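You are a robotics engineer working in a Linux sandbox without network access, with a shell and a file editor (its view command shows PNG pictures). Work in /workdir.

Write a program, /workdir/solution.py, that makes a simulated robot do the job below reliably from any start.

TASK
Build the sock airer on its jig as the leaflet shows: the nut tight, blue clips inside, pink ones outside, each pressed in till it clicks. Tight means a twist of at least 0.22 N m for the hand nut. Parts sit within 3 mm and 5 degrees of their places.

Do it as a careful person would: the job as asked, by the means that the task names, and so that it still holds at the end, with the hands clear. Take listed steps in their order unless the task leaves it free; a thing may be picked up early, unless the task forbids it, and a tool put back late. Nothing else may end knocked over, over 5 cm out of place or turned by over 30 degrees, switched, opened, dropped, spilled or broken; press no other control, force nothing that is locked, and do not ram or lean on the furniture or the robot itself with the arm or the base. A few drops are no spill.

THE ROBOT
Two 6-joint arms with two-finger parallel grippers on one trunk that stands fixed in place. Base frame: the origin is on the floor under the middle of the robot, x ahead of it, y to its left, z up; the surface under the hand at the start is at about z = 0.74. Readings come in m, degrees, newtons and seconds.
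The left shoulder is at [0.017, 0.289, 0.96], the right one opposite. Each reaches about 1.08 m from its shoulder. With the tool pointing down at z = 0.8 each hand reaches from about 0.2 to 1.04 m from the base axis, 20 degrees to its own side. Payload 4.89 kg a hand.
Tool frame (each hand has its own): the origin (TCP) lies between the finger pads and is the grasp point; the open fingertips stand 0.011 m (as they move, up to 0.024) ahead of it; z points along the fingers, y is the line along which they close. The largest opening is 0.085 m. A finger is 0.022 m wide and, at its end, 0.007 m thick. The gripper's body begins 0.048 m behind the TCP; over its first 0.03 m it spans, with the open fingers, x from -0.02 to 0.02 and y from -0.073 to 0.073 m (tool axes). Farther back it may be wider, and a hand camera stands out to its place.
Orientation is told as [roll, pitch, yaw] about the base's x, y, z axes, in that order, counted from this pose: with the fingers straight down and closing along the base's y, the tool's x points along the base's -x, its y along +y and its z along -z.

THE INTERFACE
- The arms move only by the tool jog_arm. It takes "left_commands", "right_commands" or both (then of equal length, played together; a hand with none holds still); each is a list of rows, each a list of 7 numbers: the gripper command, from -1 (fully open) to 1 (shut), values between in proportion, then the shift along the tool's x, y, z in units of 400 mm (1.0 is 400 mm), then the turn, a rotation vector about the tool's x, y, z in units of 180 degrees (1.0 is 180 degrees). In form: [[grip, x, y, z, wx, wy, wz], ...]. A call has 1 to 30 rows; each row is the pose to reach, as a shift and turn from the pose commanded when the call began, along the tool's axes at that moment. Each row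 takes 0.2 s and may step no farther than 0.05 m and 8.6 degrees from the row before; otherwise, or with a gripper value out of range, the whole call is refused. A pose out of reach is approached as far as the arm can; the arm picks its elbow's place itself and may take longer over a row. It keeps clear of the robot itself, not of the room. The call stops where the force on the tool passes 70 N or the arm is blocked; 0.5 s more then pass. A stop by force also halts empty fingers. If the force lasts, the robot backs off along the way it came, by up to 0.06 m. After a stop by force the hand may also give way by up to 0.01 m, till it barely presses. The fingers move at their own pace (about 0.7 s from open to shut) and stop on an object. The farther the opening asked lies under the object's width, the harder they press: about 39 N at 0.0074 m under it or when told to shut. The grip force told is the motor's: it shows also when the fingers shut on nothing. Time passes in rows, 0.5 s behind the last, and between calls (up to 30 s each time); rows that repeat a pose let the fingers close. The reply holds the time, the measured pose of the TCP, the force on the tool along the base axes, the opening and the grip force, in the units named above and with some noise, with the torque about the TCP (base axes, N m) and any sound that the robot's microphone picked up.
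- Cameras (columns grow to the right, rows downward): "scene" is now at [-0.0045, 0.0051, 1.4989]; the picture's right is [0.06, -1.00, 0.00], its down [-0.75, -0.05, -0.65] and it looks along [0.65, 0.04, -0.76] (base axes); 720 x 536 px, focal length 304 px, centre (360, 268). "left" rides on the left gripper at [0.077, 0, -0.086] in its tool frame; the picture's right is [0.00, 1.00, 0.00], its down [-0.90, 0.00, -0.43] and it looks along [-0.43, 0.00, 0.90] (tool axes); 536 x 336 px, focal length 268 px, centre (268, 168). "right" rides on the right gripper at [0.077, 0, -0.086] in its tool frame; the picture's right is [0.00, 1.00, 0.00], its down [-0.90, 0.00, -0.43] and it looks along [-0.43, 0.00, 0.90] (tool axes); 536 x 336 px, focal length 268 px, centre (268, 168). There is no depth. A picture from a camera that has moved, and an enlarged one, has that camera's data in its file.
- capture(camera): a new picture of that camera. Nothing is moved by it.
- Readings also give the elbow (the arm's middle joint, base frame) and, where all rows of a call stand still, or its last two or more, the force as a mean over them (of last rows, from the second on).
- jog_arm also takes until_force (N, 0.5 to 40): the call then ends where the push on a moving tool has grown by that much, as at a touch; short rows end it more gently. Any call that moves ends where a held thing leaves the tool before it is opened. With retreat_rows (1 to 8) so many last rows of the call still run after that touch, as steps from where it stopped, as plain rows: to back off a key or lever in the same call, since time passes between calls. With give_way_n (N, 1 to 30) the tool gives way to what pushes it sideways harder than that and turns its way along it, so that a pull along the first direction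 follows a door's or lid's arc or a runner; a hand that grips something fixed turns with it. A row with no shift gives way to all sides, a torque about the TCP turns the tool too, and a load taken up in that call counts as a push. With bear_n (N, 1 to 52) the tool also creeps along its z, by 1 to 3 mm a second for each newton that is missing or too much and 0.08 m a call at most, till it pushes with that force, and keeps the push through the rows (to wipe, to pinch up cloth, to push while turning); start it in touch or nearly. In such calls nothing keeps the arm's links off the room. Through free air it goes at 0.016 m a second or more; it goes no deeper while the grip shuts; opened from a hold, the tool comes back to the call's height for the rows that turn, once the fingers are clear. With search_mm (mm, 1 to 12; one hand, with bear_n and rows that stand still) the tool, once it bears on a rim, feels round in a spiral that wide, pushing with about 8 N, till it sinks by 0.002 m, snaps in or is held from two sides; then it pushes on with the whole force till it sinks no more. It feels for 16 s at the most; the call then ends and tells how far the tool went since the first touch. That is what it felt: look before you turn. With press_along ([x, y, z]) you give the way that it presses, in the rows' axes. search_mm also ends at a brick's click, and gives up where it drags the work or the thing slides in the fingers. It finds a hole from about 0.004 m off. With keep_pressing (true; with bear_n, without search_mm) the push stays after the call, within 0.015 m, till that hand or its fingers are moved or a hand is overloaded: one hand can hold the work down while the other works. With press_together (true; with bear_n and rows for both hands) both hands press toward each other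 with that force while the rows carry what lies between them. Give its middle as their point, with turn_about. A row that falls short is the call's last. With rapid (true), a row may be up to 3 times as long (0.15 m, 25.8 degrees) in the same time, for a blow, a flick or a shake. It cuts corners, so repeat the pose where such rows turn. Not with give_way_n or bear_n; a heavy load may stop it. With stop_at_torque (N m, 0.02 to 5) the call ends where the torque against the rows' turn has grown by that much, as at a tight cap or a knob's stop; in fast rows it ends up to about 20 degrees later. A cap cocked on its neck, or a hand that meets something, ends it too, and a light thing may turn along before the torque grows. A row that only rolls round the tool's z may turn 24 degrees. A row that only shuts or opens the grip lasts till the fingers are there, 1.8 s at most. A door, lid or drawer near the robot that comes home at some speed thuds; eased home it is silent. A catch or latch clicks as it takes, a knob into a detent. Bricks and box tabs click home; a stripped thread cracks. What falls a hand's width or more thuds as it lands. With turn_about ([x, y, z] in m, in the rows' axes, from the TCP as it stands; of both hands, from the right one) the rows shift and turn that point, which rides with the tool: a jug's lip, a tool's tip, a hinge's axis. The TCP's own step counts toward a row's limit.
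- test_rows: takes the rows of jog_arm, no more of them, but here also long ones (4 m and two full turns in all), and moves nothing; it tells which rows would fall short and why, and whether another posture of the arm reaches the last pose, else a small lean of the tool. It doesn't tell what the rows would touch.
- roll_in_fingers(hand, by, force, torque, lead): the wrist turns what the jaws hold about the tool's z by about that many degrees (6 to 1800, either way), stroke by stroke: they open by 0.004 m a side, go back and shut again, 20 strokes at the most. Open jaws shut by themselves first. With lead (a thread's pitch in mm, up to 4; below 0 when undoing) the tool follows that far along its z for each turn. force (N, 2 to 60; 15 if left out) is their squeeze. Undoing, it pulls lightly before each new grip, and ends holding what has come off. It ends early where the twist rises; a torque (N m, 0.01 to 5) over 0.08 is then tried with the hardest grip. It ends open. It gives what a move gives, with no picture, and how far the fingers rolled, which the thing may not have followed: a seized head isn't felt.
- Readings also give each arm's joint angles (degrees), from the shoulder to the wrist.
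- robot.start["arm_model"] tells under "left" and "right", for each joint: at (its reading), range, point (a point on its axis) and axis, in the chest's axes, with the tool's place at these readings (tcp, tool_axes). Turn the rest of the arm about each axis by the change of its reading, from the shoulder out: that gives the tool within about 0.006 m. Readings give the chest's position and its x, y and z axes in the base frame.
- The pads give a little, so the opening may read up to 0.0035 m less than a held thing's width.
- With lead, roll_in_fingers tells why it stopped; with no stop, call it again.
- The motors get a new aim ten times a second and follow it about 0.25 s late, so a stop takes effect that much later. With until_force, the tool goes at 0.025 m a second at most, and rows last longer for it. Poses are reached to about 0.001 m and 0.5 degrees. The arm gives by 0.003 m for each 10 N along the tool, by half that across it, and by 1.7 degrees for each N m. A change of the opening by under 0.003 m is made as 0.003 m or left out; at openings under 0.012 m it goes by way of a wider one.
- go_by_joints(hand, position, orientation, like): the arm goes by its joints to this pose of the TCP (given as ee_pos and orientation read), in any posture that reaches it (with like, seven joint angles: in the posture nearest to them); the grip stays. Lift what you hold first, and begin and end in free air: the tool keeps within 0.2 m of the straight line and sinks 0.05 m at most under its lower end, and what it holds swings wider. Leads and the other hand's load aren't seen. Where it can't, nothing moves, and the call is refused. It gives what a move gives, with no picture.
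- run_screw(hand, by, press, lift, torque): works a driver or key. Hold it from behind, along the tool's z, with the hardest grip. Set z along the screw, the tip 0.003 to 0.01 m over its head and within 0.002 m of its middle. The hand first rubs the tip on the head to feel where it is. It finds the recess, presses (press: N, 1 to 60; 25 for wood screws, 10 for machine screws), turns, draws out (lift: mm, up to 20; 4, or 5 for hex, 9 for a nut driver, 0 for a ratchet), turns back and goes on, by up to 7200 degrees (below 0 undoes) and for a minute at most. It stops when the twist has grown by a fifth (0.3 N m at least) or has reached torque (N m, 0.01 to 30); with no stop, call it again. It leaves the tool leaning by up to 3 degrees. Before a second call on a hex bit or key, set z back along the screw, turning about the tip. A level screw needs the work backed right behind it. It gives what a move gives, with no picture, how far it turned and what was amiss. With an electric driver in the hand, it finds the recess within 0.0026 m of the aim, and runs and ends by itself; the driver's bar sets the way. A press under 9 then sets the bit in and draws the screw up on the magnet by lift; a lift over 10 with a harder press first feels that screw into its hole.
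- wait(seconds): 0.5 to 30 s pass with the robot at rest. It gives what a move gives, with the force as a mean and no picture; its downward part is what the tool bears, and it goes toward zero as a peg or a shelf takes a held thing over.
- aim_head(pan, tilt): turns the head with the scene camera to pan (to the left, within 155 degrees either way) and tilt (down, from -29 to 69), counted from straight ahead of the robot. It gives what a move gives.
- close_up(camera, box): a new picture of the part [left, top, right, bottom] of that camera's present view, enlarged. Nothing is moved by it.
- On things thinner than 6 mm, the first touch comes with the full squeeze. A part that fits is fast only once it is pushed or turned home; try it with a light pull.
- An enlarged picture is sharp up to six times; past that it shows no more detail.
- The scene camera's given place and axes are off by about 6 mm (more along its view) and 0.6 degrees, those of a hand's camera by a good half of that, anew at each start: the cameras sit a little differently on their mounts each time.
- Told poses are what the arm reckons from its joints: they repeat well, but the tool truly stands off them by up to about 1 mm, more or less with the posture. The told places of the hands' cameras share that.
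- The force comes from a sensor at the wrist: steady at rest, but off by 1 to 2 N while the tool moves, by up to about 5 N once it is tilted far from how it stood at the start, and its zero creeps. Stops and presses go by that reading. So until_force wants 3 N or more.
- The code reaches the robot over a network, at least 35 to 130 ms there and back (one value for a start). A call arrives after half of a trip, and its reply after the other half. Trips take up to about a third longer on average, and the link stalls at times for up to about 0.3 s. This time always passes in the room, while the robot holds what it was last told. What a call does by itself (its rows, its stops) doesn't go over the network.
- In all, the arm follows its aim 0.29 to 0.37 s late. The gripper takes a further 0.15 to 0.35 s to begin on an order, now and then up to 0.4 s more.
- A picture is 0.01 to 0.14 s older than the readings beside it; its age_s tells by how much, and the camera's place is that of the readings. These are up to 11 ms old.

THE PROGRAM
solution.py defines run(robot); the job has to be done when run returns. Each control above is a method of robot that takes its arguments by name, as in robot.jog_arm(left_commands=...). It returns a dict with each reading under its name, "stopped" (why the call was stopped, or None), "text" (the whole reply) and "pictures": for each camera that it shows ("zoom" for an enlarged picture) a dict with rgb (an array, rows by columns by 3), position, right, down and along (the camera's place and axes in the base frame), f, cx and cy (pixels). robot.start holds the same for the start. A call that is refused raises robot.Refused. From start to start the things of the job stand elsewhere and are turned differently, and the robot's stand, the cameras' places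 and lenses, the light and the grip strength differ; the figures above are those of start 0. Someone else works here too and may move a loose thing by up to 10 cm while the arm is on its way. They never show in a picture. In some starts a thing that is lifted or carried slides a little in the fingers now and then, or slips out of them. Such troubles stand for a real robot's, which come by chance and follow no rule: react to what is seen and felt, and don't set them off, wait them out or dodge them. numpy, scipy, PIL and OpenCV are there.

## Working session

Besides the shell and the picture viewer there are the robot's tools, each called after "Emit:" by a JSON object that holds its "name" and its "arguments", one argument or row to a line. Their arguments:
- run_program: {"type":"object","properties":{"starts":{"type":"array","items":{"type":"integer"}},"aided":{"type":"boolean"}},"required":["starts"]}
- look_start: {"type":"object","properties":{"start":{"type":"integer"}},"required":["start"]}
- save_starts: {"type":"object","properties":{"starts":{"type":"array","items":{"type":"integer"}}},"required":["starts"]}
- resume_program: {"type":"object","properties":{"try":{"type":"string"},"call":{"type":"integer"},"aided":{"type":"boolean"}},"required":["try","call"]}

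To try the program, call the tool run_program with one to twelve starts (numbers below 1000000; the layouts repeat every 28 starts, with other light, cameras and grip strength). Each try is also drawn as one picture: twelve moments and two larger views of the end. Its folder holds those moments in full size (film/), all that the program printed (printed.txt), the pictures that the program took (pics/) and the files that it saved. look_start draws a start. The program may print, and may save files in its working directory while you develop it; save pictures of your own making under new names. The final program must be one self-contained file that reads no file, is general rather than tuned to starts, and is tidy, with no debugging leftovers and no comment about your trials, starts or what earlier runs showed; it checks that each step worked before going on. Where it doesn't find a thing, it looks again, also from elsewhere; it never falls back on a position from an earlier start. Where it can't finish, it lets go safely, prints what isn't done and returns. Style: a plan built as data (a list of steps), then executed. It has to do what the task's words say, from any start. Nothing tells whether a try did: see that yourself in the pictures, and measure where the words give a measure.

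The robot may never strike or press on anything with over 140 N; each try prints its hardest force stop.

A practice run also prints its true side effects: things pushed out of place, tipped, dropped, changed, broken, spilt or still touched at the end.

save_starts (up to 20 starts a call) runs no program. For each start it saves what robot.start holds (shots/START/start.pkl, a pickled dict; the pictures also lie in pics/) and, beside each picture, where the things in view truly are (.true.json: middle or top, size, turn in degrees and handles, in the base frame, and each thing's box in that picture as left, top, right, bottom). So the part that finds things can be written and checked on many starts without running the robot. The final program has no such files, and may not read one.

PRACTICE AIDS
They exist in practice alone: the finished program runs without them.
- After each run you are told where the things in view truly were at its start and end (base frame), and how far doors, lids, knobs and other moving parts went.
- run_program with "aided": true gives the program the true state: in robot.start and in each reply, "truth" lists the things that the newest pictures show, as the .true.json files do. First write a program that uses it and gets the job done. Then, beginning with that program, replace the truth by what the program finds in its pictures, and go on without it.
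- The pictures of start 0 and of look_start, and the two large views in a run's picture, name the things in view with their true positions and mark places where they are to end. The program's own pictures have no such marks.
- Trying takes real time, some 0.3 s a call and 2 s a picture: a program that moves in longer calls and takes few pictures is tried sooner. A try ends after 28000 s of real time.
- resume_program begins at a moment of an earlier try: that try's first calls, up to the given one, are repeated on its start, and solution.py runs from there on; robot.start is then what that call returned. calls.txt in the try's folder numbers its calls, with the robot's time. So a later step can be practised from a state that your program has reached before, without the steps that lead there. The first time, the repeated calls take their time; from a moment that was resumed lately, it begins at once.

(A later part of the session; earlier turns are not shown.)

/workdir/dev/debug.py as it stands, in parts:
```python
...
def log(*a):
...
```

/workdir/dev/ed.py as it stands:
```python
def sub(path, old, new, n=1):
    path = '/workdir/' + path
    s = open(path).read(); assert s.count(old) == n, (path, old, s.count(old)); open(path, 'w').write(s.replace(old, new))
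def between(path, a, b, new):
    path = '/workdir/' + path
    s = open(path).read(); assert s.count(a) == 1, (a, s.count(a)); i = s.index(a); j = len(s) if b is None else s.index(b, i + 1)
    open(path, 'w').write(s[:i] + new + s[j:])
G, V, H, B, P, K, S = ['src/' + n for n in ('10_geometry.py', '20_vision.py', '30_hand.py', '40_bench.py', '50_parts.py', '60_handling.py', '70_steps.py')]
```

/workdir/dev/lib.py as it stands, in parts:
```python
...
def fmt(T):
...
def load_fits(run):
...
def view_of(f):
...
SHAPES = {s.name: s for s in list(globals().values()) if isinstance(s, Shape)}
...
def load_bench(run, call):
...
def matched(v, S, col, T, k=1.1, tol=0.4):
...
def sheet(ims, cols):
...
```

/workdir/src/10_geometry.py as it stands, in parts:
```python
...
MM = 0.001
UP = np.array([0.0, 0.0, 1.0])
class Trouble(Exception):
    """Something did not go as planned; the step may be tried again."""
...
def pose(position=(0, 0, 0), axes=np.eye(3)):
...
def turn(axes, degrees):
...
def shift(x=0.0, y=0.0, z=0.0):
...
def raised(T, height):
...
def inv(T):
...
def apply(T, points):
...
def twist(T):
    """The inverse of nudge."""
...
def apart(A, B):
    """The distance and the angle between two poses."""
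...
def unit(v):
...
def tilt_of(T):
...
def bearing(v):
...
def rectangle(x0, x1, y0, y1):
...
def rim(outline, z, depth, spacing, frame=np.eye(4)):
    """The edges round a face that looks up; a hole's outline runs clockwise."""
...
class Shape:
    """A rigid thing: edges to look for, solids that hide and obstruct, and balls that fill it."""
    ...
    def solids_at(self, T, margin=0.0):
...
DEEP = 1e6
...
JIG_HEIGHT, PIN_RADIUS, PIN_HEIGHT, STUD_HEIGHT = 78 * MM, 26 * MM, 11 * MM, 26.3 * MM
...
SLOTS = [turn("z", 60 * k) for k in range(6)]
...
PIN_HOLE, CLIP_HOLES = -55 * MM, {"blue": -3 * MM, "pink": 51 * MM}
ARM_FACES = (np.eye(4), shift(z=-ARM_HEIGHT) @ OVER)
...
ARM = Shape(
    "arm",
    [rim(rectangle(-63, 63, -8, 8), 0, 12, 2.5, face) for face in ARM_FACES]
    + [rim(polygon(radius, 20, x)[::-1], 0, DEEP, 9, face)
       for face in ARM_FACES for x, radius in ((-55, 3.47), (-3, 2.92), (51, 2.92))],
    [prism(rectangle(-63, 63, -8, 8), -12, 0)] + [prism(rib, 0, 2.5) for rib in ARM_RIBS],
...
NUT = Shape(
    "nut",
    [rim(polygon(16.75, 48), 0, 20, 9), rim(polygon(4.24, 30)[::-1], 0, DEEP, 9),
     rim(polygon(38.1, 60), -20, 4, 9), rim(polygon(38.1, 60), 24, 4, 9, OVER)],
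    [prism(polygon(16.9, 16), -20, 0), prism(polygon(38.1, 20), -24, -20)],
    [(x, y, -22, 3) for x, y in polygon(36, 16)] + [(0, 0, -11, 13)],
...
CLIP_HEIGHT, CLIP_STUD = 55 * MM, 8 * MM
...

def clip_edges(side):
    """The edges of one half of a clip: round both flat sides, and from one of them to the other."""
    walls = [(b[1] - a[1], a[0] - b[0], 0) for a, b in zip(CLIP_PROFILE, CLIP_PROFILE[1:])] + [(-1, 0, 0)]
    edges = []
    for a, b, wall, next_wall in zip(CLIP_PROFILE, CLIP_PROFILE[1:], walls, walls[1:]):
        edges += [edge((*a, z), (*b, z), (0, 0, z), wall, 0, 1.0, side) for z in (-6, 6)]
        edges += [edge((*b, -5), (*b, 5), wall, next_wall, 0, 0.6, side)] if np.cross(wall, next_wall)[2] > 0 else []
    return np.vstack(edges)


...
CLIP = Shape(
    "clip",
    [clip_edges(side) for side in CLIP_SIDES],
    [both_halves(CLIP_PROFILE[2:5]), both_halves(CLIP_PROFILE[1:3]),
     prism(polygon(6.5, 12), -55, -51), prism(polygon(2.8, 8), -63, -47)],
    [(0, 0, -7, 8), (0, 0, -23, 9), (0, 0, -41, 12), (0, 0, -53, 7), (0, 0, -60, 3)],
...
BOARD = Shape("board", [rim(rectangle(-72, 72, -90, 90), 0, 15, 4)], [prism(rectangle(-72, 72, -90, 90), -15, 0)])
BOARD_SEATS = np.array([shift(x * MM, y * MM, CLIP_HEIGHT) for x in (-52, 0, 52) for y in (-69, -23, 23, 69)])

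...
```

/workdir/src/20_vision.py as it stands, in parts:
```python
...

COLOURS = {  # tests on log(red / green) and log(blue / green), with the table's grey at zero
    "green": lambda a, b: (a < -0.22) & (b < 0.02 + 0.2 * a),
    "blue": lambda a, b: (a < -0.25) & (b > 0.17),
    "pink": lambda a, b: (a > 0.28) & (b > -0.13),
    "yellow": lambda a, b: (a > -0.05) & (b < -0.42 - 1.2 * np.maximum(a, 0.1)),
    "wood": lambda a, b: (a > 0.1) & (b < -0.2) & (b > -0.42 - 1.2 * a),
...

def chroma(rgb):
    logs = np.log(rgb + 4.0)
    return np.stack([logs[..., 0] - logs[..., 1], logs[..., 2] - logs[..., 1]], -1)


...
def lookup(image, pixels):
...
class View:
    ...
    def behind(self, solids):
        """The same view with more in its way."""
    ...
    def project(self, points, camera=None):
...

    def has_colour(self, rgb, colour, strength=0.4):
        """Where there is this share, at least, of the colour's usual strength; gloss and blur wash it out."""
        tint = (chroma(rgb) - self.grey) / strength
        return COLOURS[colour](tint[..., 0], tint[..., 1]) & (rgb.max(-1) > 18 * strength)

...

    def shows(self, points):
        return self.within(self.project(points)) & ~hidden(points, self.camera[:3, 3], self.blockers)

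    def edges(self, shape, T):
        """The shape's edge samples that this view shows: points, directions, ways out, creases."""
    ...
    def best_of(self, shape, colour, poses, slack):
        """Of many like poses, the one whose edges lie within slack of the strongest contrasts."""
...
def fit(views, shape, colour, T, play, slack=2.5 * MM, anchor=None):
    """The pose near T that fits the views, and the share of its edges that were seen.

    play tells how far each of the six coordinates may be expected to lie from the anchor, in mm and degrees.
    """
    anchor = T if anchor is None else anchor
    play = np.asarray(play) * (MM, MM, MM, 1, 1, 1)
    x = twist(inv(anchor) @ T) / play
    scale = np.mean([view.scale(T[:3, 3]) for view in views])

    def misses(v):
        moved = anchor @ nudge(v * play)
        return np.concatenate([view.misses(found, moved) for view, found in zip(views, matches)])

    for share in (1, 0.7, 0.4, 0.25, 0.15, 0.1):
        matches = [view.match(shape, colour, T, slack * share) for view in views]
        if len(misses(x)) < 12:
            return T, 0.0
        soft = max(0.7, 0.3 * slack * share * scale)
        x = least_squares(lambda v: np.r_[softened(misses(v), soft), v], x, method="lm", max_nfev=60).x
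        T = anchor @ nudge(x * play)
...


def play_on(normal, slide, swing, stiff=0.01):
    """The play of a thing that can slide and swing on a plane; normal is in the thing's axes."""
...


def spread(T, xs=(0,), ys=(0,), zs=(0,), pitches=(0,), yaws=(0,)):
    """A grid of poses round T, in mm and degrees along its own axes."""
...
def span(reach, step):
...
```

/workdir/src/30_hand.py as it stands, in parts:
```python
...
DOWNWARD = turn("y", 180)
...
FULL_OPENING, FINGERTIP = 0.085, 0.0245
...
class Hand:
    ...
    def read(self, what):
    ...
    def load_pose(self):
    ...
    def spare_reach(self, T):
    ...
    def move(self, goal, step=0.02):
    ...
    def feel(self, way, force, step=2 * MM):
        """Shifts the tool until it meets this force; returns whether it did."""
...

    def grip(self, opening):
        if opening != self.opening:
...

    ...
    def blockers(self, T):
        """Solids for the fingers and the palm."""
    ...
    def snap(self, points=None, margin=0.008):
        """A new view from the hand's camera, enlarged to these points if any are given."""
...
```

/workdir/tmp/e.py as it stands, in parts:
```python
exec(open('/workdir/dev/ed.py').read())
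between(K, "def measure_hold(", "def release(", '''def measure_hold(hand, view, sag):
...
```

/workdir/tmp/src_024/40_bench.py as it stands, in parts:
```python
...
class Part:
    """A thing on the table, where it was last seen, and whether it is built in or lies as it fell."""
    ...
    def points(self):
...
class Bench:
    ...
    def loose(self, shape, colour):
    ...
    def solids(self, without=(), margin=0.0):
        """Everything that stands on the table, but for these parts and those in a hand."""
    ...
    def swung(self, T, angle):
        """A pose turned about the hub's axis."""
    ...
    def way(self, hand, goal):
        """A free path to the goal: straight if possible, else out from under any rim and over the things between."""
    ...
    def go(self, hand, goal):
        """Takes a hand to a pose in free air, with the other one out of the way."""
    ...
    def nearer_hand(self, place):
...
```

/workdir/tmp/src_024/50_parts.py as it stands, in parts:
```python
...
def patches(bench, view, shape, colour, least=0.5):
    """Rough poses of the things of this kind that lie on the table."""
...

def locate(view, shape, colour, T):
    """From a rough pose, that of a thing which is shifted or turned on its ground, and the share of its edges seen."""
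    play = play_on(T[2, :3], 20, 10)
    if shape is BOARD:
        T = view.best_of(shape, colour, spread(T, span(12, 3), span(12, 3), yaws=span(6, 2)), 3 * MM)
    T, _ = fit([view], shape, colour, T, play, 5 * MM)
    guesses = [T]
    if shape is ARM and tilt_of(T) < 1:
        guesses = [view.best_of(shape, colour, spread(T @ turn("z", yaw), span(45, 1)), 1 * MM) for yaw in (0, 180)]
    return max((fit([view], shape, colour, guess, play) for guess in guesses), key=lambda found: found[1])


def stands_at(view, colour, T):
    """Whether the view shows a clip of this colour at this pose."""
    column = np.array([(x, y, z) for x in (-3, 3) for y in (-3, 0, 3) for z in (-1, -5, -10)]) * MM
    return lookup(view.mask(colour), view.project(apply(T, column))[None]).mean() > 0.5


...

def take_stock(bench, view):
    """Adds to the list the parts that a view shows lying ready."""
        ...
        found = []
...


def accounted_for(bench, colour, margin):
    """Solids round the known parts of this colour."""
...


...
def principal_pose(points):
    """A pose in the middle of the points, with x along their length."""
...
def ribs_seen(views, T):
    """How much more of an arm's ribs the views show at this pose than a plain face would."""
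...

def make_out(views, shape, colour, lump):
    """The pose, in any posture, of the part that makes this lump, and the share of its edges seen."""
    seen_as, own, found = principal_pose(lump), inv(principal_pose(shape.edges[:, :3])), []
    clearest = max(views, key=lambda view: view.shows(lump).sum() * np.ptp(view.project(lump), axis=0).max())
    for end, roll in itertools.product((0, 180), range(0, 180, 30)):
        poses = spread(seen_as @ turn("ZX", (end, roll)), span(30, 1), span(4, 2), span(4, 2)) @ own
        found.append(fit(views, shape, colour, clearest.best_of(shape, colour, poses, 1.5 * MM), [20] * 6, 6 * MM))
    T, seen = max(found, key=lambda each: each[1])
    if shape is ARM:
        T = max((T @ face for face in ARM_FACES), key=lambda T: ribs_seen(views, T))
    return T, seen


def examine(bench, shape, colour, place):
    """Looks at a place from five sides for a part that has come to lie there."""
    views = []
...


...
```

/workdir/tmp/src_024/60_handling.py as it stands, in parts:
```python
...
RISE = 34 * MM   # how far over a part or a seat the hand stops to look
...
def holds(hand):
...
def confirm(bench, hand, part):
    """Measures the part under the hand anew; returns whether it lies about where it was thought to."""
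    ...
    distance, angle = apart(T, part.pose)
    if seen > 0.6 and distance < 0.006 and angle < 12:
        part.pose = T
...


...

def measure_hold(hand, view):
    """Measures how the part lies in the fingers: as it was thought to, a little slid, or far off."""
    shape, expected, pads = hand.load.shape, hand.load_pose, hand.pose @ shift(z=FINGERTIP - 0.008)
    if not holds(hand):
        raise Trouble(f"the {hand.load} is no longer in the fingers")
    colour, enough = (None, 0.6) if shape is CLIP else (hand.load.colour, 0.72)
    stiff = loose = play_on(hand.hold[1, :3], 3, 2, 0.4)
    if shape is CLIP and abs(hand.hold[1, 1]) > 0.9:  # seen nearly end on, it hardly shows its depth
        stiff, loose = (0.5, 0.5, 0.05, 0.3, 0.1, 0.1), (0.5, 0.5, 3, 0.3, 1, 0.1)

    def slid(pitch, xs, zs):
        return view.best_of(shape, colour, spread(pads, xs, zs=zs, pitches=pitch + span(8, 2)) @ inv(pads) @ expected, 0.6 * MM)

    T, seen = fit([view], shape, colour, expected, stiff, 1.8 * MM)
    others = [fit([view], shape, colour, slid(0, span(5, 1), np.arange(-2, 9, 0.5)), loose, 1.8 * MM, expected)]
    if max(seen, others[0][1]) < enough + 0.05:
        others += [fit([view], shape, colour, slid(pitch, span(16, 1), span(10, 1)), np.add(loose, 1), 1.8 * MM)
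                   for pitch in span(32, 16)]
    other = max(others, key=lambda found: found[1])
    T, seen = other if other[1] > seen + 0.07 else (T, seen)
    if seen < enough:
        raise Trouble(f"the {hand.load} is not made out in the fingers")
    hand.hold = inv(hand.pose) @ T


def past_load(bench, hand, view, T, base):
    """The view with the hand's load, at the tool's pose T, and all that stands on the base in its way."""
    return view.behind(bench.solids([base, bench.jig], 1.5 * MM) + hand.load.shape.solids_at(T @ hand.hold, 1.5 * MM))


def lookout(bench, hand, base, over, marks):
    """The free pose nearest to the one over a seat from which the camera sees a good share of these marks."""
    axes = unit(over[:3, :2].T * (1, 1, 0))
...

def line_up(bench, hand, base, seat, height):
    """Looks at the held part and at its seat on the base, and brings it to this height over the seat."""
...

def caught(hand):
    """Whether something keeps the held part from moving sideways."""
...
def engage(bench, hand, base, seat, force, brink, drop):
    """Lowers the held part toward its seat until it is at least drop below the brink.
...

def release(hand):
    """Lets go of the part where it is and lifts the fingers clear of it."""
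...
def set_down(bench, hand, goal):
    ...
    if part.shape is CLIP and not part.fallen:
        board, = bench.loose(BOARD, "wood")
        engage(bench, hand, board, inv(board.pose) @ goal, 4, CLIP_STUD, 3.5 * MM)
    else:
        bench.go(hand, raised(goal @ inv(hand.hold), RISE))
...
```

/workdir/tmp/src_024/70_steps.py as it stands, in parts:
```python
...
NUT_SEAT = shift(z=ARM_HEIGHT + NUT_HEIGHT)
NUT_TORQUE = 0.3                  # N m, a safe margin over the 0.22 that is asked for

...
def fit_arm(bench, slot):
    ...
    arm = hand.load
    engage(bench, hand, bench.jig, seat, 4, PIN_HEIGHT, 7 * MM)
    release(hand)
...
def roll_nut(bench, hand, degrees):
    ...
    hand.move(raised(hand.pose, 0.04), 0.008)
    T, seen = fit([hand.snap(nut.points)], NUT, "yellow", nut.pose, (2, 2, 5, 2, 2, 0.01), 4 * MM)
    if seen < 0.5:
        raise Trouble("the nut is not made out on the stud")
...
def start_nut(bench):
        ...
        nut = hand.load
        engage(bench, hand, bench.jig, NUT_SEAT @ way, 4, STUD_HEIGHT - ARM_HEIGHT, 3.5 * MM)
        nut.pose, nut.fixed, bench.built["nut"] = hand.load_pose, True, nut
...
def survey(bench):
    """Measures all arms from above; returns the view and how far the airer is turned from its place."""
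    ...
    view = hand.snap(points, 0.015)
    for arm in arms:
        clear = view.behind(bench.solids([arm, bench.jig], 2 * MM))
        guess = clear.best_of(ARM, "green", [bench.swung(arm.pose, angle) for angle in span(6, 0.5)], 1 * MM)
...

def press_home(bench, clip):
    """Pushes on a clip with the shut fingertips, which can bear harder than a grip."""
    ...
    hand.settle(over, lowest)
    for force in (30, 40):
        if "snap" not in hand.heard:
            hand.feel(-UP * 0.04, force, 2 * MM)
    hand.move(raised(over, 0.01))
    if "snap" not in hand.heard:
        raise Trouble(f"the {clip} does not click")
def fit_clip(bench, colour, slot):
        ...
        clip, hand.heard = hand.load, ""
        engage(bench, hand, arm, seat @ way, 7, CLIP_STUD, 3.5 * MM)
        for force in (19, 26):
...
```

View /workdir/tmp/a.png

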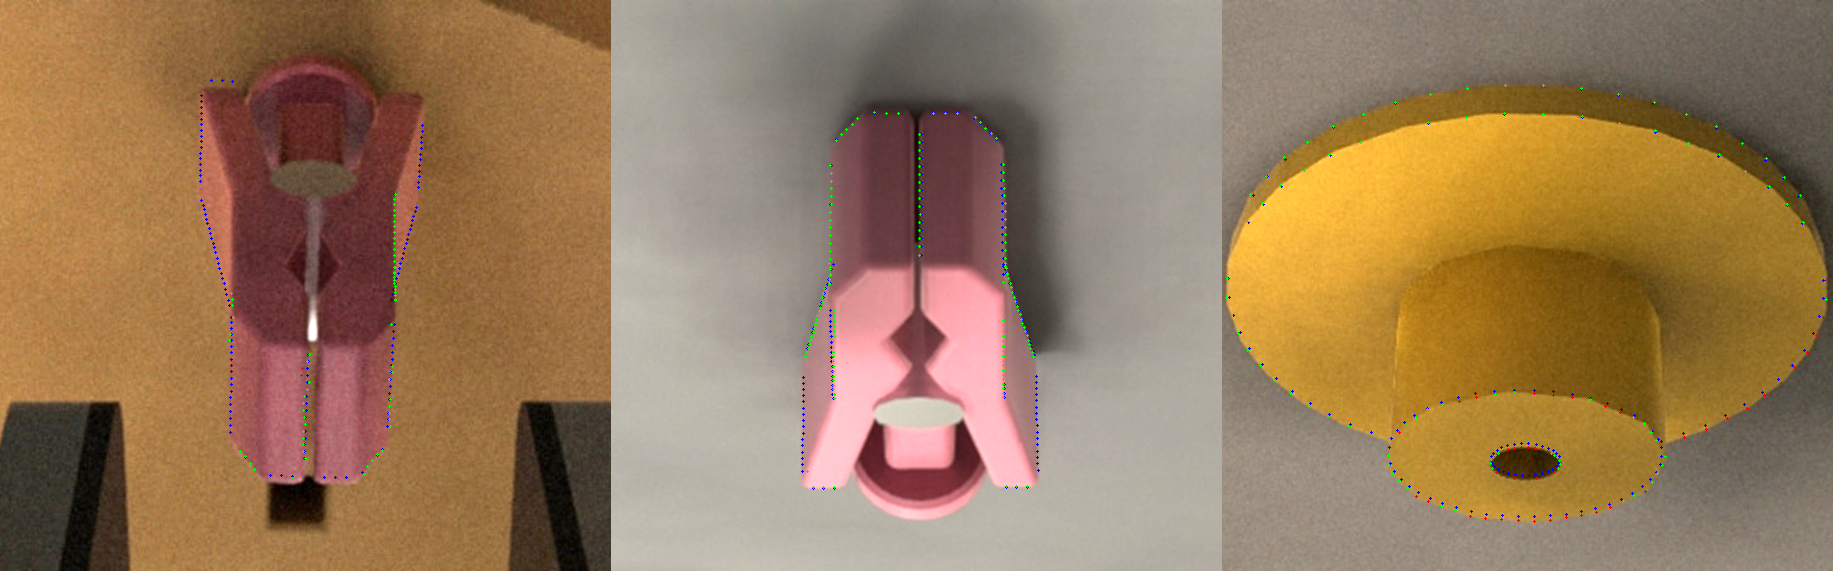

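```bash
cd /workdir && grep -B22 -m1 "did not come up" runs/024_start7/log.txt | cut -c1-215; echo; grep -B12 -m1 "TROUBLE" runs/024_start9/log.txt | cut -c1-290; echo; grep -A7 "CHECKPOINT 152" runs/024_start12/log.txt | cut -c1-200; grep MEASURE_LEAF runs/024*/log.txt | cut -c6-120
```

```text
  fit 83 arm green [640.5 159.8 785.3 | 0.12 0.02 0.13] seen 0.97 of 136 f 333
  fit 84 arm green [640.5 159.8 785.3 | 0.12 0.02 0.13] seen 0.97 of 136 f 333
MEASURE_HOLD -> [39.8 -0.2 20.4 | -0.01 -5.98 -0.15] key [93.22 -0.33 38.05]
    settle x2 [0.6818, 0.1605, 0.7757] [0.0, 6.0, 0.1] key err [ 0.12  0.4  -0.13] ang 0.25
    t340.5 l 16 {'until_force': 4} [0.6821, 0.1603, 0.7678] [0.0, 6.0, 0.1] F [-0.4, -0.4, 0.5] w 0.0159 43.6 stopped in row 12 (left hand): touch
    t342.0 l 2  [0.6821, 0.1603, 0.7678] [0.0, 6.0, 0.1] F [-0.3, -0.6, 0.0] w 0.0281 0.1 
    t343.7 l 5  [0.6821, 0.1604, 0.8013] [0.0, 6.0, 0.1] F [-0.2, -0.2, -0.5] w 0.0281 0.0 
  fit 85 arm green [640.3 160.1 751.7 | 0.00 0.00 0.14] seen 1.00 of 158 f 387
  fit 86 arm green [640.3 160.1 751.7 | 0.00 0.00 0.14] seen 1.00 of 158 f 387
  fit 87 arm green [634.5 160.1 751.7 | -0.00 0.00 -179.86] seen 0.79 of 150 f 387
CHOOSE_GRASP -> None
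CHOOSE_GRASP -> cost 15 right green arm at [640.3 160.1 751.7 | 0.00 0.00 0.14] tool [632.3 160.1 766.2 | 0.00 0.00 0.14] hold [-8.0 0.0 14.5 | 0.00 0.00 0.00] rolls -36 -44 spare 0.103 0.016
    t346.3 r 2  [0.3613, -0.601, 1.0806] [0.2, 0.0, 0.4] F [-0.3, -0.2, 0.1] w 0.0281 0.1 
    t350.4 l 17  [0.3602, 0.5996, 1.0801] [-0.2, 0.0, -0.4] F [0.2, -0.9, 0.0] w 0.0281 0.0 
    t355.8 r 23  [0.6319, 0.1601, 0.8009] [0.0, 0.2, 0.3] F [-0.4, -0.6, -0.4] w 0.0281 0.1 
  fit 88 arm green [641.5 160.2 751.7 | 0.00 -0.00 0.25] seen 0.93 of 178 f 435
  fit 89 arm green [641.5 160.2 751.7 | 0.00 -0.00 0.25] seen 0.92 of 178 f 435
  fit 90 arm green [636.1 160.2 751.7 | -0.00 0.00 -179.73] seen 0.70 of 178 f 435
    settle x1 [0.6339, 0.1602, 0.7998] [0.1, 0.2, 0.2] key err [ 0.32  0.05 -0.4 ] ang 0.23
    t360.1 r 12 {'until_force': 5} [0.6343, 0.1605, 0.7656] [0.1, 0.2, 0.3] F [-0.4, -0.5, 0.1] w 0.0281 0.1 
    t361.8 r 2  [0.6343, 0.1605, 0.7657] [0.1, 0.1, 0.2] F [-0.1, -0.1, 0.4] w 0.0159 43.4 
    t363.4 r 4 {'until_force': 15} [0.6344, 0.1606, 0.7826] [0.1, 0.1, 0.3] F [-0.4, -0.1, -0.9] w 0.0 35.5 stopped in row 4 (right hand): the held thing left the tool; the commanded pose is now the measured one
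TROUBLE the green arm did not come up

CHOOSE_GRASP -> cost 1 left yellow nut at [559.9 159.9 763.6 | 0.00 -0.00 -2.59] tool [559.9 159.9 770.6 | 0.00 0.00 -152.59] hold [-0.0 -0.0 7.0 | 0.00 0.00 -150.00] rolls -139 -129 spare 0.250 0.076
    t421.5 l 2  [0.556, 0.1618, 0.81] [0.0, 12.1, 150.1] F [-0.1, -0.4, 0.3] w 0.0456 0.0 
    t431.1 l 40  [0.5603, 0.1594, 0.8049] [-0.2, -0.2, -152.5] F [0.4, -0.3, 1.2] w 0.0456 0.0 
  fit 92 nut yellow [559.5 160.1 763.6 | 0.00 -0.00 -3.14] seen 0.96 of 119 f 664
  fit 93 nut yellow [559.5 160.1 763.6 | 0.00 -0.00 -3.03] seen 0.97 of 119 f 664
    settle x1 [0.5592, 0.1606, 0.8046] [0.5, 0.1, -152.9] key err [-0.12  0.29  0.  ] ang 0.53
    t435.5 l 12 {'until_force': 5} [0.5593, 0.1605, 0.7707] [0.5, 0.0, -152.9] F [-0.2, -0.3, 1.7] w 0.0456 0.0 
    t437.1 l 2  [0.5593, 0.1605, 0.7706] [0.5, 0.0, -152.9] F [-0.2, -0.4, 1.7] w 0.0331 32.9 
    t438.7 l 4 {'until_force': 15} [0.5594, 0.1604, 0.7866] [0.5, 0.0, -152.9] F [0.3, 0.1, 1.1] w 0.0331 33.1 
PICK -> [-0.0 -0.0 7.0 | 0.00 0.00 -150.00] key [-0.02 -0.   31.  ]
LOOKOUT -> [0. 0. 0.]
    t441.6 l 18  [0.6379, 0.1011, 0.9192] [0.4, 0.0, -153.0] F [-0.6, -0.9, 0.8] w 0.0 24.2 heard: thud | stopped in row 10 (left hand): the held thing left the tool; the commanded pose is now the measured one
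TROUBLE the left hand did not get where it was sent: stopped in row 10 (left hand): the held thing left the tool; the commanded pose is now the measured one

CHECKPOINT 152 start the nut
CHOOSE_GRASP -> None
CHOOSE_GRASP -> None
DRAG [994.9 3.8 763.3 | -0.00 -0.00 29.80]
    t331.6 r 2  [0.3591, -0.599, 1.0794] [0.2, 0.0, -0.2] F [0.4, 0.1, 1.1] w 0.0 23.2 
    t337.8 l 22  [0.3586, 0.6004, 1.0791] [-0.2, 0.1, 0.0] F [0.2, -0.5, 0.1] w 0.0284 0.0 
    t344.2 r 27  [0.9902, -0.0055, 0.8054] [-0.1, -45.0, 60.1] F [-0.2, 0.6, 0.4] w 0.0 23.3 
    t349.2 r 26 {'until_force': 4} [0.9904, -0.0057, 0.7884] [-0.1, -45.1, 60.1] F [0.2, 1.3, 1.3] w 0.0 23.6 stopped in row 22 (right hand): touch
024_start11/log.txt:MEASURE_LEAFLET [820.0 400.0 740.0 | 0.00 0.00 0.00]
024_start11/log.txt:MEASURE_LEAFLET -> [852.0 410.0 740.0 | 0.00 0.00 1.00] 0.0
024_start12/log.txt:MEASURE_LEAFLET [970.0 370.0 740.0 | 0.00 0.00 12.00]
024_start12/log.txt:MEASURE_LEAFLET -> [995.3 385.6 740.0 | 0.00 0.00 11.00] 0.0
024_start15/log.txt:MEASURE_LEAFLET [890.0 420.0 740.0 | 0.00 0.00 6.00]
024_start15/log.txt:MEASURE_LEAFLET -> [883.1 409.2 740.0 | 0.00 0.00 9.00] 0.0
024_start18/log.txt:MEASURE_LEAFLET [1000.0 430.0 740.0 | 0.00 0.00 9.00]
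024_start18/log.txt:MEASURE_LEAFLET -> [994.7 425.1 740.0 | 0.00 0.00 12.00] 0.0
024_start4/log.txt:MEASURE_LEAFLET [830.0 280.0 740.0 | 0.00 0.00 12.00]
024_start4/log.txt:MEASURE_LEAFLET -> [845.7 283.3 740.0 | 0.00 0.00 12.00] 0.0
024_start5/log.txt:MEASURE_LEAFLET [940.0 340.0 740.0 | 0.00 0.00 0.00]
024_start5/log.txt:MEASURE_LEAFLET -> [950.0 338.0 740.0 | 0.00 0.00 3.00] 0.0
024_start7/log.txt:MEASURE_LEAFLET [1050.0 360.0 740.0 | 0.00 0.00 6.00]
024_start7/log.txt:MEASURE_LEAFLET -> [1043.4 327.1 740.0 | 0.00 0.00 14.00] 0.0
024_start9/log.txt:MEASURE_LEAFLET [950.0 400.0 740.0 | 0.00 0.00 6.00]
024_start9/log.txt:MEASURE_LEAFLET -> [982.1 419.5 740.0 | 0.00 0.00 8.00] 0.0
```

```bash
cd /workdir && python - <<'EOF'
exec(open('dev/ed.py').read())
between(V,'COLOURS = {','def chroma','''COLOURS = {  # what has to be positive, given log(red / green) and log(blue / green) with the table's grey at zero
    "green": lambda a, b: (-0.22 - a, 0.02 + 0.2 * a - b),
    "blue": lambda a, b: (-0.25 - a, b - 0.17),
    "pink": lambda a, b: (a - 0.28, b + 0.13),
    "yellow": lambda a, b: (a + 0.05, -0.21 - 0.6 * np.maximum(a, 0.1) - 0.5 * b),
    "wood": lambda a, b: (a - 0.1, -0.2 - b, 0.42 + 1.2 * a + b),
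    None: lambda a, b: (np.ones(a.shape),),
}


''')
between(V,'    def has_colour','    def shows','''    def has_colour(self, rgb, colour, leeway=0.13):
        """Where the colour shows; the leeway allows for gloss and blur."""
        tint = chroma(rgb) - self.grey
        return np.min(COLOURS[colour](tint[..., 0], tint[..., 1]), 0) > -leeway

    def mask(self, colour):
        return (self.has_colour(self.image, colour, 0) & (self.image.max(2) > 18)).astype(np.float32)

''')
between(P,'def locate','def stands_at','''def locate(view, shape, colour, T):
    """From a rough pose, that of a thing which is shifted or turned on its ground, and the share of its edges seen."""
    play = play_on(T[2, :3], 20, 10)
    if shape is BOARD:
        T = view.best_of(shape, colour, spread(T, span(12, 3), span(12, 3), yaws=span(6, 2)), 3 * MM)
    T, seen = fit([view], shape, colour, T, play, 5 * MM)
    if shape is ARM and tilt_of(T) < 1:
        guesses = [view.best_of(shape, colour, spread(T @ turn("z", yaw), span(45, 1)), 1 * MM) for yaw in (0, 180)]
        T, seen = best_seen(fit([view], shape, colour, guess, play, 1.8 * MM) for guess in guesses)
    return T, seen


''')
sub(V,'''    for share in (1, 0.7, 0.4, 0.25, 0.15, 0.1):''','''    for share in (1, 0.7, 0.4, 0.3, 0.2, 0.2):''')
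sub(V,'''def play_on(''','''def best_seen(fits):
    return max(fits, key=lambda found: found[1], default=(None, 0.0))


def play_on(''')
between(K,'def measure_hold','def past_load','''def measure_hold(hand, view):
    """Measures how the part lies in the fingers: as it was thought to, a little slid, or far off."""
    shape, expected, pads = hand.load.shape, hand.load_pose, hand.pose @ shift(z=FINGERTIP - 0.008)
    if not holds(hand):
        raise Trouble(f"the {hand.load} is no longer in the fingers")
    colour, enough = (None, 0.6) if shape is CLIP else (hand.load.colour, 0.7)
    play = play_on(hand.hold[1, :3], 3, 2, 0.4)
    if shape is CLIP and abs(hand.hold[1, 1]) > 0.9:  # seen nearly end on, a shift down looks like one to the side
        play = np.array((0.1, 0.5, 0.5, 0.3, 1, 0.1))

    def slid(pitch, across, down):
        turned = spread(pads, pitches=pitch + span(8, 2)) @ inv(pads) @ expected
        steps = [pose((x * unit(pads[:3, 0] * (1, 1, 0)) - z * UP) * MM) for x in across for z in down]
        return view.best_of(shape, colour, np.concatenate([step @ turned for step in steps]), 0.6 * MM)

    T, seen = fit([view], shape, colour, expected, play, 1.8 * MM)
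    others = [fit([view], shape, colour, slid(0, [0], np.arange(0, 10, 0.5)), play, 1.8 * MM)]
    if max(seen, others[0][1]) < enough + 0.1:
        others += [fit([view], shape, colour, slid(pitch, span(16, 1), span(10, 1)), play + 1, 1.8 * MM)
                   for pitch in span(32, 16)]
    if best_seen(others)[1] > seen + 0.12:
        T, seen = best_seen(others)
    if seen < enough:
        raise Trouble(f"the {hand.load} is not made out in the fingers")
    hand.hold = inv(hand.pose) @ T


''')
EOF
cat > dev/hold_test.py <<'EOF'
# replays measure_hold on logged in-hand views
exec(open('/workdir/dev/lib.py').read())
import sys,collections
_f=fit; seens=[]
def fit(*a,**k):
    r=_f(*a,**k); seens.append(r[1]); return r
stat=collections.defaultdict(list)
for d in sorted(sum((glob.glob('/workdir/runs/'+a) for a in sys.argv[1:]),[])):
    run=d.split('/')[-1]
    try: F=load_fits(run); ck=sorted(pickle.load(open(f'/workdir/runs/{run}/checkpoints.pkl','rb'))); b=load_bench(run,ck[-1])
    except Exception as e: continue
    firsts=[]; armed=False
    for l in open(d+'/log.txt'):
        if l.startswith('PICK -> ['): armed=True
        elif l.startswith('TROUBLE'): armed=False
        elif armed and l.startswith('  fit') and F[int(l.split()[1])]['T'][2,3]>F[int(l.split()[1])]['camera'][2,3]-0.15 and l.split()[2]!='jig': firsts.append(int(l.split()[1])); armed=False
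    for n in firsts:
        f=F[n]; v=view_of(f); T=f['T']; S=SHAPES[f['shape']]
        h=min(b.hands,key=lambda h:np.abs(h.grey-f['grey']).sum()); tool=v.camera@inv(h.mount)
        h.reading=dict(h.reading); h.reading[h.name+'_grip_width']=S.width; h.reading[h.name+'_ee_pos']=tool[:3,3]; h.reading[h.name+'_orientation']=Rotation.from_matrix((tool@DOWNWARD)[:3,:3]).as_euler('xyz',degrees=True)
        v.blockers=h.blockers(tool); h.load=Part(S,f['colour'],T); h.hold=inv(tool)@T; del seens[:]
        try: measure_hold(h,v); msg=''
        except Trouble as e: msg=str(e)
        D=inv(T)@h.load_pose; dd=twist(D); key=(apply(D,S.key)-S.key)/MM
        stat[S.name].append((seens[0],key[0],key[2],dd[4]))
        if msg or len(seens)>2 or np.abs(key).max()>1.5: print(run,n,S.name,'lean %.0f'%(180-tilt_of(tool)),np.round(seens,2),'x%.1f z%.1f p%.1f key x%.1f'%(dd[0]/MM,dd[2]/MM,dd[4],key[0]),msg)
for k,v in stat.items(): print(k,len(v),'seen,keyx,keyz,pitch 5/50/95%\n',np.percentile(v,(5,50,95),axis=0).T.round(2).tolist())
EOF
python dev/hold_test.py '02[0124]*'
```

```text
021_start1 88 arm lean 6 [0.98 0.98] x-0.5 z1.5 p0.1 key x-0.5 
021_start1 111 nut lean 12 [0.96 0.95] x-1.7 z0.5 p-0.1 key x-1.7 
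021_start1 151 clip lean 0 [0.98 0.98] x-0.1 z-2.0 p0.0 key x-0.1 
021_start2 133 clip lean 0 [0.98 0.94] x-0.1 z-1.6 p0.3 key x-0.4 
022_start11 84 arm lean 0 [0.9 0.9] x-1.0 z1.2 p0.3 key x-1.1 
022_start2 165 clip lean 12 [0.87 0.87] x-0.0 z0.3 p1.6 key x-1.8 
022_start2 198 clip lean 18 [0.86 0.84] x0.0 z0.7 p2.8 key x-3.1 
022_start4 46 arm lean 0 [0.98 0.98] x-0.1 z1.6 p-0.0 key x-0.1 
022_start7 71 arm lean 0 [0.37 0.6  0.99 0.97 0.63 0.4  0.22] x-3.4 z-2.3 p-29.3 key x9.5 
022_start8 72 arm lean 0 [0.63 0.99] x-2.5 z0.2 p-14.0 key x2.0 
022_start8 102 arm lean 0 [0.92 0.92] x-0.2 z1.4 p0.6 key x-0.3 
022_start8 165 clip lean 0 [0.78 0.91] x0.0 z-2.5 p0.2 key x-0.2 
022_start8 197 clip lean 0 [0.6 1. ] x0.0 z-5.2 p0.1 key x-0.1 
024_start11 57 arm lean 0 [0.87 0.87] x-0.5 z1.5 p0.1 key x-0.6 
024_start18 178 clip lean 6 [0.76 0.92] x0.8 z-0.1 p5.1 key x-4.8 
024_start5 172 clip lean 0 [0.81 1.  ] x0.5 z-3.3 p2.7 key x-2.5 
024_start9 82 arm lean 18 [0.96 0.96] x0.4 z1.4 p0.2 key x0.4 
024_start9 88 nut lean 12 [0.99 0.99] x-0.2 z-3.6 p-0.1 key x-0.1 
arm 102 seen,keyx,keyz,pitch 5/50/95%
 [[0.87, 0.95, 1.0], [-0.54, -0.14, 0.4], [-0.51, 0.48, 1.51], [-0.61, -0.06, 0.49]]
nut 27 seen,keyx,keyz,pitch 5/50/95%
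 [[0.81, 0.93, 0.99], [-0.79, 0.06, 0.58], [-0.44, 0.62, 1.07], [-0.3, 0.05, 0.31]]
clip 77 seen,keyx,keyz,pitch 5/50/95%
 [[0.8, 0.95, 1.0], [-1.38, -0.15, 0.62], [-1.68, 0.26, 0.61], [-0.49, 0.16, 1.28]]
```

```bash
cd /workdir && cat > tmp/t8.py <<'EOF'
exec(open('/workdir/dev/lib.py').read())
ims=[]
for run,n in [('024_start18',178),('022_start2',198),('022_start2',165),('024_start5',172),('024_start18',173),('024_start7',190)]:
    f=load_fits(run)[n]; v=view_of(f); T=f['T']
    col=max(('pink','blue'),key=lambda c:lookup(v.mask(c),v.project(apply(T,[(0,0,-.005*k) for k in range(9)]))[None]).sum())
    R,s=fit([v],CLIP,col,T,(0.1, 0.5, 0.5, 0.3, 1, 0.1),1.8*MM); print(run,n,col,'%.2f'%s,fmt(inv(T)@R))
    im=matched(v,CLIP,col,R,2.6,0.27); c=v.project(apply(T,(0,0,-.02)))*2.6
    ims.append(cv2.getRectSubPix(im,(300,700),tuple(map(float,c))))
sheet(ims,6)
EOF
python tmp/t8.py
```

```text
024_start18 178 pink 0.73 [0.0 0.1 0.3 | -0.11 0.18 -0.00]
022_start2 198 pink 0.70 [0.0 0.2 0.7 | -0.47 2.15 -0.01]
022_start2 165 blue 0.72 [-0.0 0.2 0.1 | -0.48 0.47 -0.01]
024_start5 172 blue 0.81 [-0.0 0.3 -0.8 | 0.03 0.49 0.00]
024_start18 173 blue 0.77 [0.1 -0.3 0.4 | 0.56 1.17 -0.01]
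024_start7 190 blue 0.80 [0.1 -0.8 -2.0 | 0.48 1.74 0.01]
```

View /workdir/tmp/a.png

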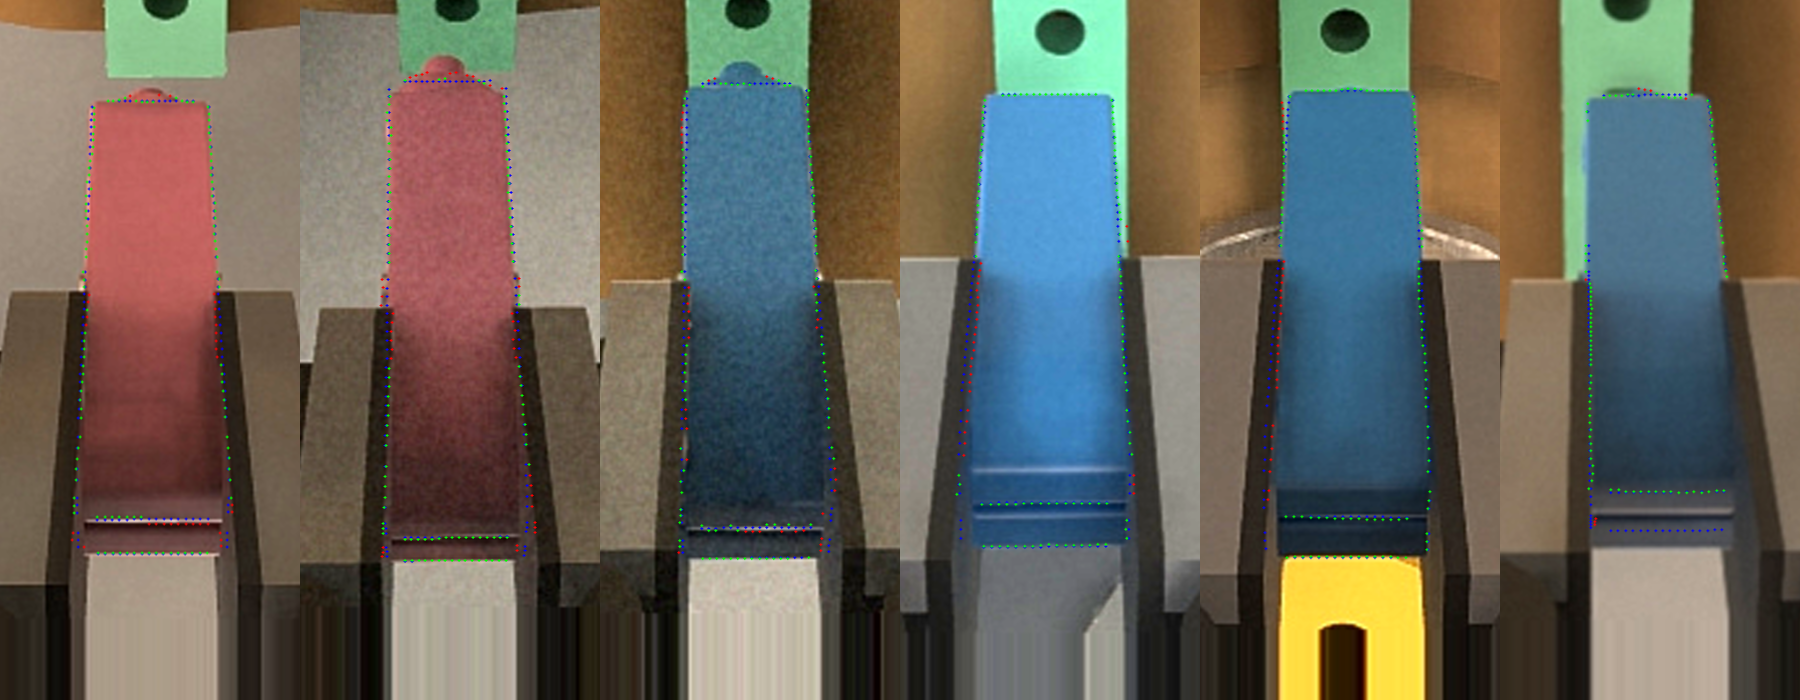

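```bash
cd /workdir && python - <<'EOF'
exec(open('dev/ed.py').read())
sub(K,'np.array((0.1, 0.5, 0.5, 0.3, 1, 0.1))','np.array((0.15, 0.5, 0.3, 0.3, 0.12, 0.1))')
between(K,'    def slid(pitch','    if best_seen(others)','''    def slid(pitches, across, down, freedom):
        turned = spread(pads, pitches=pitches) @ inv(pads) @ expected
        steps = [pose((x * unit(pads[:3, 0] * (1, 1, 0)) - z * UP) * MM) for x in across for z in down]
        guess = view.best_of(shape, colour, np.concatenate([step @ turned for step in steps]), 0.6 * MM)
        return fit([view], shape, colour, guess, play + freedom, 1.8 * MM)

    T, seen = fit([view], shape, colour, expected, play, 1.8 * MM)
    others = [slid([0], [0], np.arange(0, 10, 0.5), 0)]
    if max(seen, others[0][1]) < enough + 0.1:
        others += [slid(pitch + span(8, 2), span(16, 1), span(10, 1), 1) for pitch in span(32, 16)]
''')
sub(K,'if seen > 0.6 and distance < 0.006','if seen > 0.45 and distance < 0.006')
# the board's hole as a mark
sub(G,'''BOARD_SEATS = ''','''SOCKET = Shape("socket", [rim(rectangle(-3.2, 3.2, -3.2, 3.2)[::-1], 0, DEEP, 1)], [])
BOARD_SEATS = ''')
between(K,'def past_load','def lookout','''def past_load(bench, hand, view, T, base):
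    """The view with the hand's load, at the tool's pose T, and all that stands on the base in its way."""
    beneath = [base, bench.jig, *bench.loose(BOARD, "wood")]
    return view.behind(bench.solids(beneath, 1.5 * MM) + hand.load.shape.solids_at(T @ hand.hold, 1.5 * MM))


''')
between(K,'def caught','def release','''def engage(bench, hand, base, seat, brink, drop):
    """Lowers the held part toward its seat until it is at least drop below the brink.

    A clip that stops on the brink feels round for its hole; failing that, the part is lifted and aimed anew.
    """
    for aside in ((0, 0), (0, 0), (1.2, 0), (-1.2, 0), (0, 0.8), (0, -0.8)):
        line_up(bench, hand, base, seat @ shift(*np.multiply(aside, MM)), brink + 5 * MM)
        if not hand.feel(-UP * (brink + 0.016), 4, 0.8 * MM) or not holds(hand):
            raise Trouble(f"the {hand.load} does not meet its seat")
        high = hand.load_pose[2, 3] - (base.pose @ seat)[2, 3]
        if high < brink - drop or hand.load.shape is CLIP and hand.find_hole():
            return
        hand.move(raised(hand.pose, RISE - high), 0.008)
    raise Trouble(f"the {hand.load} stops {high / MM:.0f} mm over its seat")


''')
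sub(K,'''        board, = bench.loose(BOARD, "wood")
        engage(bench, hand, board, inv(board.pose) @ goal, 4, CLIP_STUD, 3.5 * MM)
''','''        engage(bench, hand, Part(SOCKET, "wood", raised(goal, -CLIP_HEIGHT)), shift(z=CLIP_HEIGHT), CLIP_STUD, 5 * MM)
''')
sub(H,'''    def grip(self''','''    def find_hole(self):
        """Feels round under a light push; returns whether the load sank into a hole or is held by one."""
        stopped = self.play([self.pose] * 3, bear_n=10, search_mm=5, press_along=(-self.pose[2, :3]).tolist())
        return "it sank" in (stopped or "")

    def grip(self''')
sub(S,'engage(bench, hand, bench.jig, seat, 4, PIN_HEIGHT','engage(bench, hand, bench.jig, seat, PIN_HEIGHT')
sub(S,'NUT_SEAT @ way, 4, STUD','NUT_SEAT @ way, STUD')
sub(S,'''    T, seen = fit([hand.snap(nut.points)], NUT, "yellow", nut.pose, (2, 2, 5, 2, 2, 0.01), 4 * MM)
''','''    view = hand.snap(nut.points, 0.012)
    guess = view.best_of(NUT, "yellow", spread(bench.jig.pose @ NUT_SEAT, zs=range(-2, 16)), 1.5 * MM)
    T, seen = fit([view], NUT, "yellow", guess, (2, 2, 5, 2, 2, 0.01), 4 * MM)
''')
sub(S,'NUT_TORQUE = 0.3                  #','NUT_TORQUE = 0.3  #')
between(S,'    for arm in arms:\n        clear','def press_home','''    angles = []
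    for slot, arm in zip(SLOTS, arms):
        clear = view.behind(bench.solids([arm, bench.jig], 2 * MM))
        guess = clear.best_of(ARM, "green", [bench.swung(arm.pose, angle) for angle in span(6, 0.5)], 1 * MM)
        T, seen = fit([clear], ARM, "green", guess, (0.01, 2, 0.01, 0.01, 0.01, 0.1))
        if seen > 0.6:
            arm.pose = T
            angles.append(bearing(apply(inv(bench.home @ slot) @ T, (0.03, 0, 0))))
    if len(angles) < 3:
        raise Trouble("the arms are not made out on the jig")
    return view, np.mean(angles)


def square_up(bench):
    """The hub has some play in the jig: pushes an arm until the airer is turned as the hub was found."""
    gap = 0.01
    _, angle = survey(bench)
    for _ in range(4):
        if abs(angle) < 0.3:
            return
        spots = [bench.built["arm", slot].pose @ shift(0.024, 0, FINGERTIP - 0.008) @ turn("z", yaw) @ DOWNWARD
                 for slot in range(6) for yaw in (0, 180)]
        hand = bench.nearer_hand(bench.jig.pose[:3, 3])
        astride = max(spots, key=lambda T: hand.spare_reach(T) - 1e-3 * abs(hand.roll(T)))
        hand.grip(ARM.width + 2 * gap)
        bench.go(hand, raised(astride, 0.07))
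        if not hand.feel(-UP * 0.07, 5, 4 * MM):
            swing = bench.swung(astride, -angle)[:3, 3] - astride[:3, 3]
            hand.feel(astride[:3, 3] - hand.pose[:3, 3] + swing + unit(swing) * (gap + 0.8 * MM), 5, 1 * MM)
            hand.move(astride)
        hand.move(raised(hand.pose, 0.07))
        _, angle = survey(bench)
    if abs(angle) > 0.7:
        raise Trouble(f"the airer stands {angle:.1f} degrees askew")


''')
between(S,'        engage(bench, hand, arm, seat @ way, 7',None,'''        engage(bench, hand, arm, seat @ way, CLIP_STUD, 5 * MM)
        press_till_click(hand, 0.022)
        release(hand)
        clip.pose = arm.pose @ seat @ way
        if not clicked(hand) and not confirm(bench, hand, clip):
            raise Trouble(f"the {clip} does not stand in its hole")
        clip.fixed, bench.built[colour, slot] = True, clip
    if not clicked(bench.grasp.hand):
        press_home(bench, bench.built[colour, slot])


def check_clips(bench):
    """Looks whether each hole has its clip."""
    view, _ = survey(bench)
    for (colour, x), slot in itertools.product(CLIP_HOLES.items(), range(6)):
        bench.built[colour, slot].pose = bench.built["arm", slot].pose @ shift(x, 0, CLIP_HEIGHT)
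    for clip in (part for part in bench.built.values() if part.shape is CLIP):
        in_sight = view.behind(bench.solids([clip], 3 * MM)).shows(apply(clip.pose, CLIP_HEAD)).all()
        if in_sight and not stands_at(view, clip.colour, clip.pose):
            raise Trouble(f"a {clip} is not seen in its place")


''')
sub(S,'''def press_home(bench, clip):''','''def clicked(hand):
    return "snap" in hand.heard or "click" in hand.heard


def press_till_click(hand, depth):
    for force in (24, 32, 40):
        if not clicked(hand):
            hand.feel(-UP * depth, force, 1 * MM)


def press_home(bench, clip):''')
sub(S,'''    for force in (30, 40):
        if "snap" not in hand.heard:
            hand.feel(-UP * 0.04, force, 2 * MM)
    hand.move(raised(over, 0.01))
    if "snap" not in hand.heard:''','''    press_till_click(hand, 0.06)
    hand.move(raised(over, 0.01))
    if not clicked(hand):''')
sub(G,'''

def clip_edges(side):''','''CLIP_HEAD = np.array(list(itertools.product((-3, 3), (-3, 0, 3), (-1, -5, -10)))) * MM  # points inside the jaws


def clip_edges(side):''')
sub(P,'''    column = np.array([(x, y, z) for x in (-3, 3) for y in (-3, 0, 3) for z in (-1, -5, -10)]) * MM
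    return lookup(view.mask(colour), view.project(apply(T, column))[None]).mean() > 0.5''','''    return lookup(view.mask(colour), view.project(apply(T, CLIP_HEAD))[None]).mean() > 0.5''')
between(P,'def take_stock','def accounted_for','''def take_stock(bench, view, shape, colour):
    """Brings the list up to date with the things of this kind that a view shows lying ready."""
    view = view.behind(bench.solids([part for part in bench.parts if not part.fixed]))
    for T in patches(bench, view, shape, colour):
        T, seen = locate(view, shape, colour, T)
        new, olds = Part(shape, colour, T), bench.loose(shape, colour)
        if seen < 0.6 or view.shows(new.points).mean() < (0.75 if shape is BOARD else 0.55):
            continue
        if all(apart(old.pose, T)[0] > 0.012 for old in olds):
            bench.ground = cv2.convexHull(np.float32([*bench.ground, *new.points[:, :2]]))[:, 0]
            bench.parts = [part for part in bench.parts if shape is ARM or part not in olds] + [new]
            if shape is BOARD:
                bench.parts = [part for part in bench.parts if part.shape is not CLIP or part.fixed or part.fallen]
                bench.parts += [Part(CLIP, tint, seat) for seat in T @ BOARD_SEATS for tint in CLIP_HOLES
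                                if stands_at(view, tint, seat)]


''')
between(P,'def make_out','def examine','''def make_out(views, shape, colour, lump):
    """The pose, in any posture, of the part that makes this lump, and the share of its edges seen."""
    seen_as, own, found = principal_pose(lump), inv(principal_pose(shape.edges[:, :3])), []
    clearest = max(views, key=lambda view: view.shows(lump).sum() * np.ptp(view.project(lump), axis=0).max())
    for end, roll in itertools.product((0, 180), range(0, 180, 30)):
        poses = spread(seen_as @ turn("YX", (end, roll)), span(30, 1), span(4, 2), span(4, 2)) @ own
        T, _ = fit(views, shape, colour, clearest.best_of(shape, colour, poses, 1.5 * MM), [20] * 6, 6 * MM)
        found.append(fit(views, shape, colour, T, [20] * 6, 3 * MM))
    T, seen = best_seen(each for each in found if apply(each[0], shape.points)[:, 2].min() > lump[:, 2].min() - 0.012)
    if shape is ARM and seen:
        T = max((T @ face for face in ARM_FACES), key=lambda T: ribs_seen(views, T))
    return T, seen


''')
EOF
sed -n '/^def search/,$p' src/50_parts.py; python dev/hold_test.py '02[0124]*' | grep -A1 clip
```

```text
def search(bench, shape, colour, anyhow):
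    """Looks about until all parts of this kind are known: lying ready, or anyhow. Returns whether they are."""
    def missing():
        return sum((part.shape, part.colour) == (shape, colour) for part in bench.parts) < COUNTS[shape, colour]

    places = places_to_look(bench, shape, colour)
    while missing():
        place = next(places, None)
        if place is None:
            return False
        with contextlib.suppress(NoWay):
            view = look_at(bench, place)
            if not anyhow:
                take_stock(bench, view)
            for spot in strays(bench, view, colour, 4 * MM) if anyhow else ():
                if missing():
                    examine(bench, shape, colour, spot)
    return True


def find_parts(bench):
    for shape, colour in COUNTS:
        if not (search(bench, shape, colour, False) or search(bench, shape, colour, True)):
            raise Trouble(f"a {colour} {shape.name} is not to be found")


021_start1 151 clip lean 0 [0.98 0.98] x-0.4 z-1.5 p-0.1 key x-0.3 
022_start11 84 arm lean 0 [0.9 0.9] x-1.0 z1.2 p0.3 key x-1.1 
--
022_start8 165 clip lean 0 [0.47 0.91] x0.0 z-2.6 p0.1 key x-0.1 
022_start8 197 clip lean 0 [0.6 1. ] x0.0 z-5.2 p0.1 key x-0.0 
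024_start11 57 arm lean 0 [0.87 0.87] x-0.5 z1.5 p0.1 key x-0.6 
--
clip 77 seen,keyx,keyz,pitch 5/50/95%
 [[0.79, 0.94, 1.0], [-0.34, -0.05, 0.37], [-1.25, 0.17, 0.54], [-0.17, 0.05, 0.2]]
```

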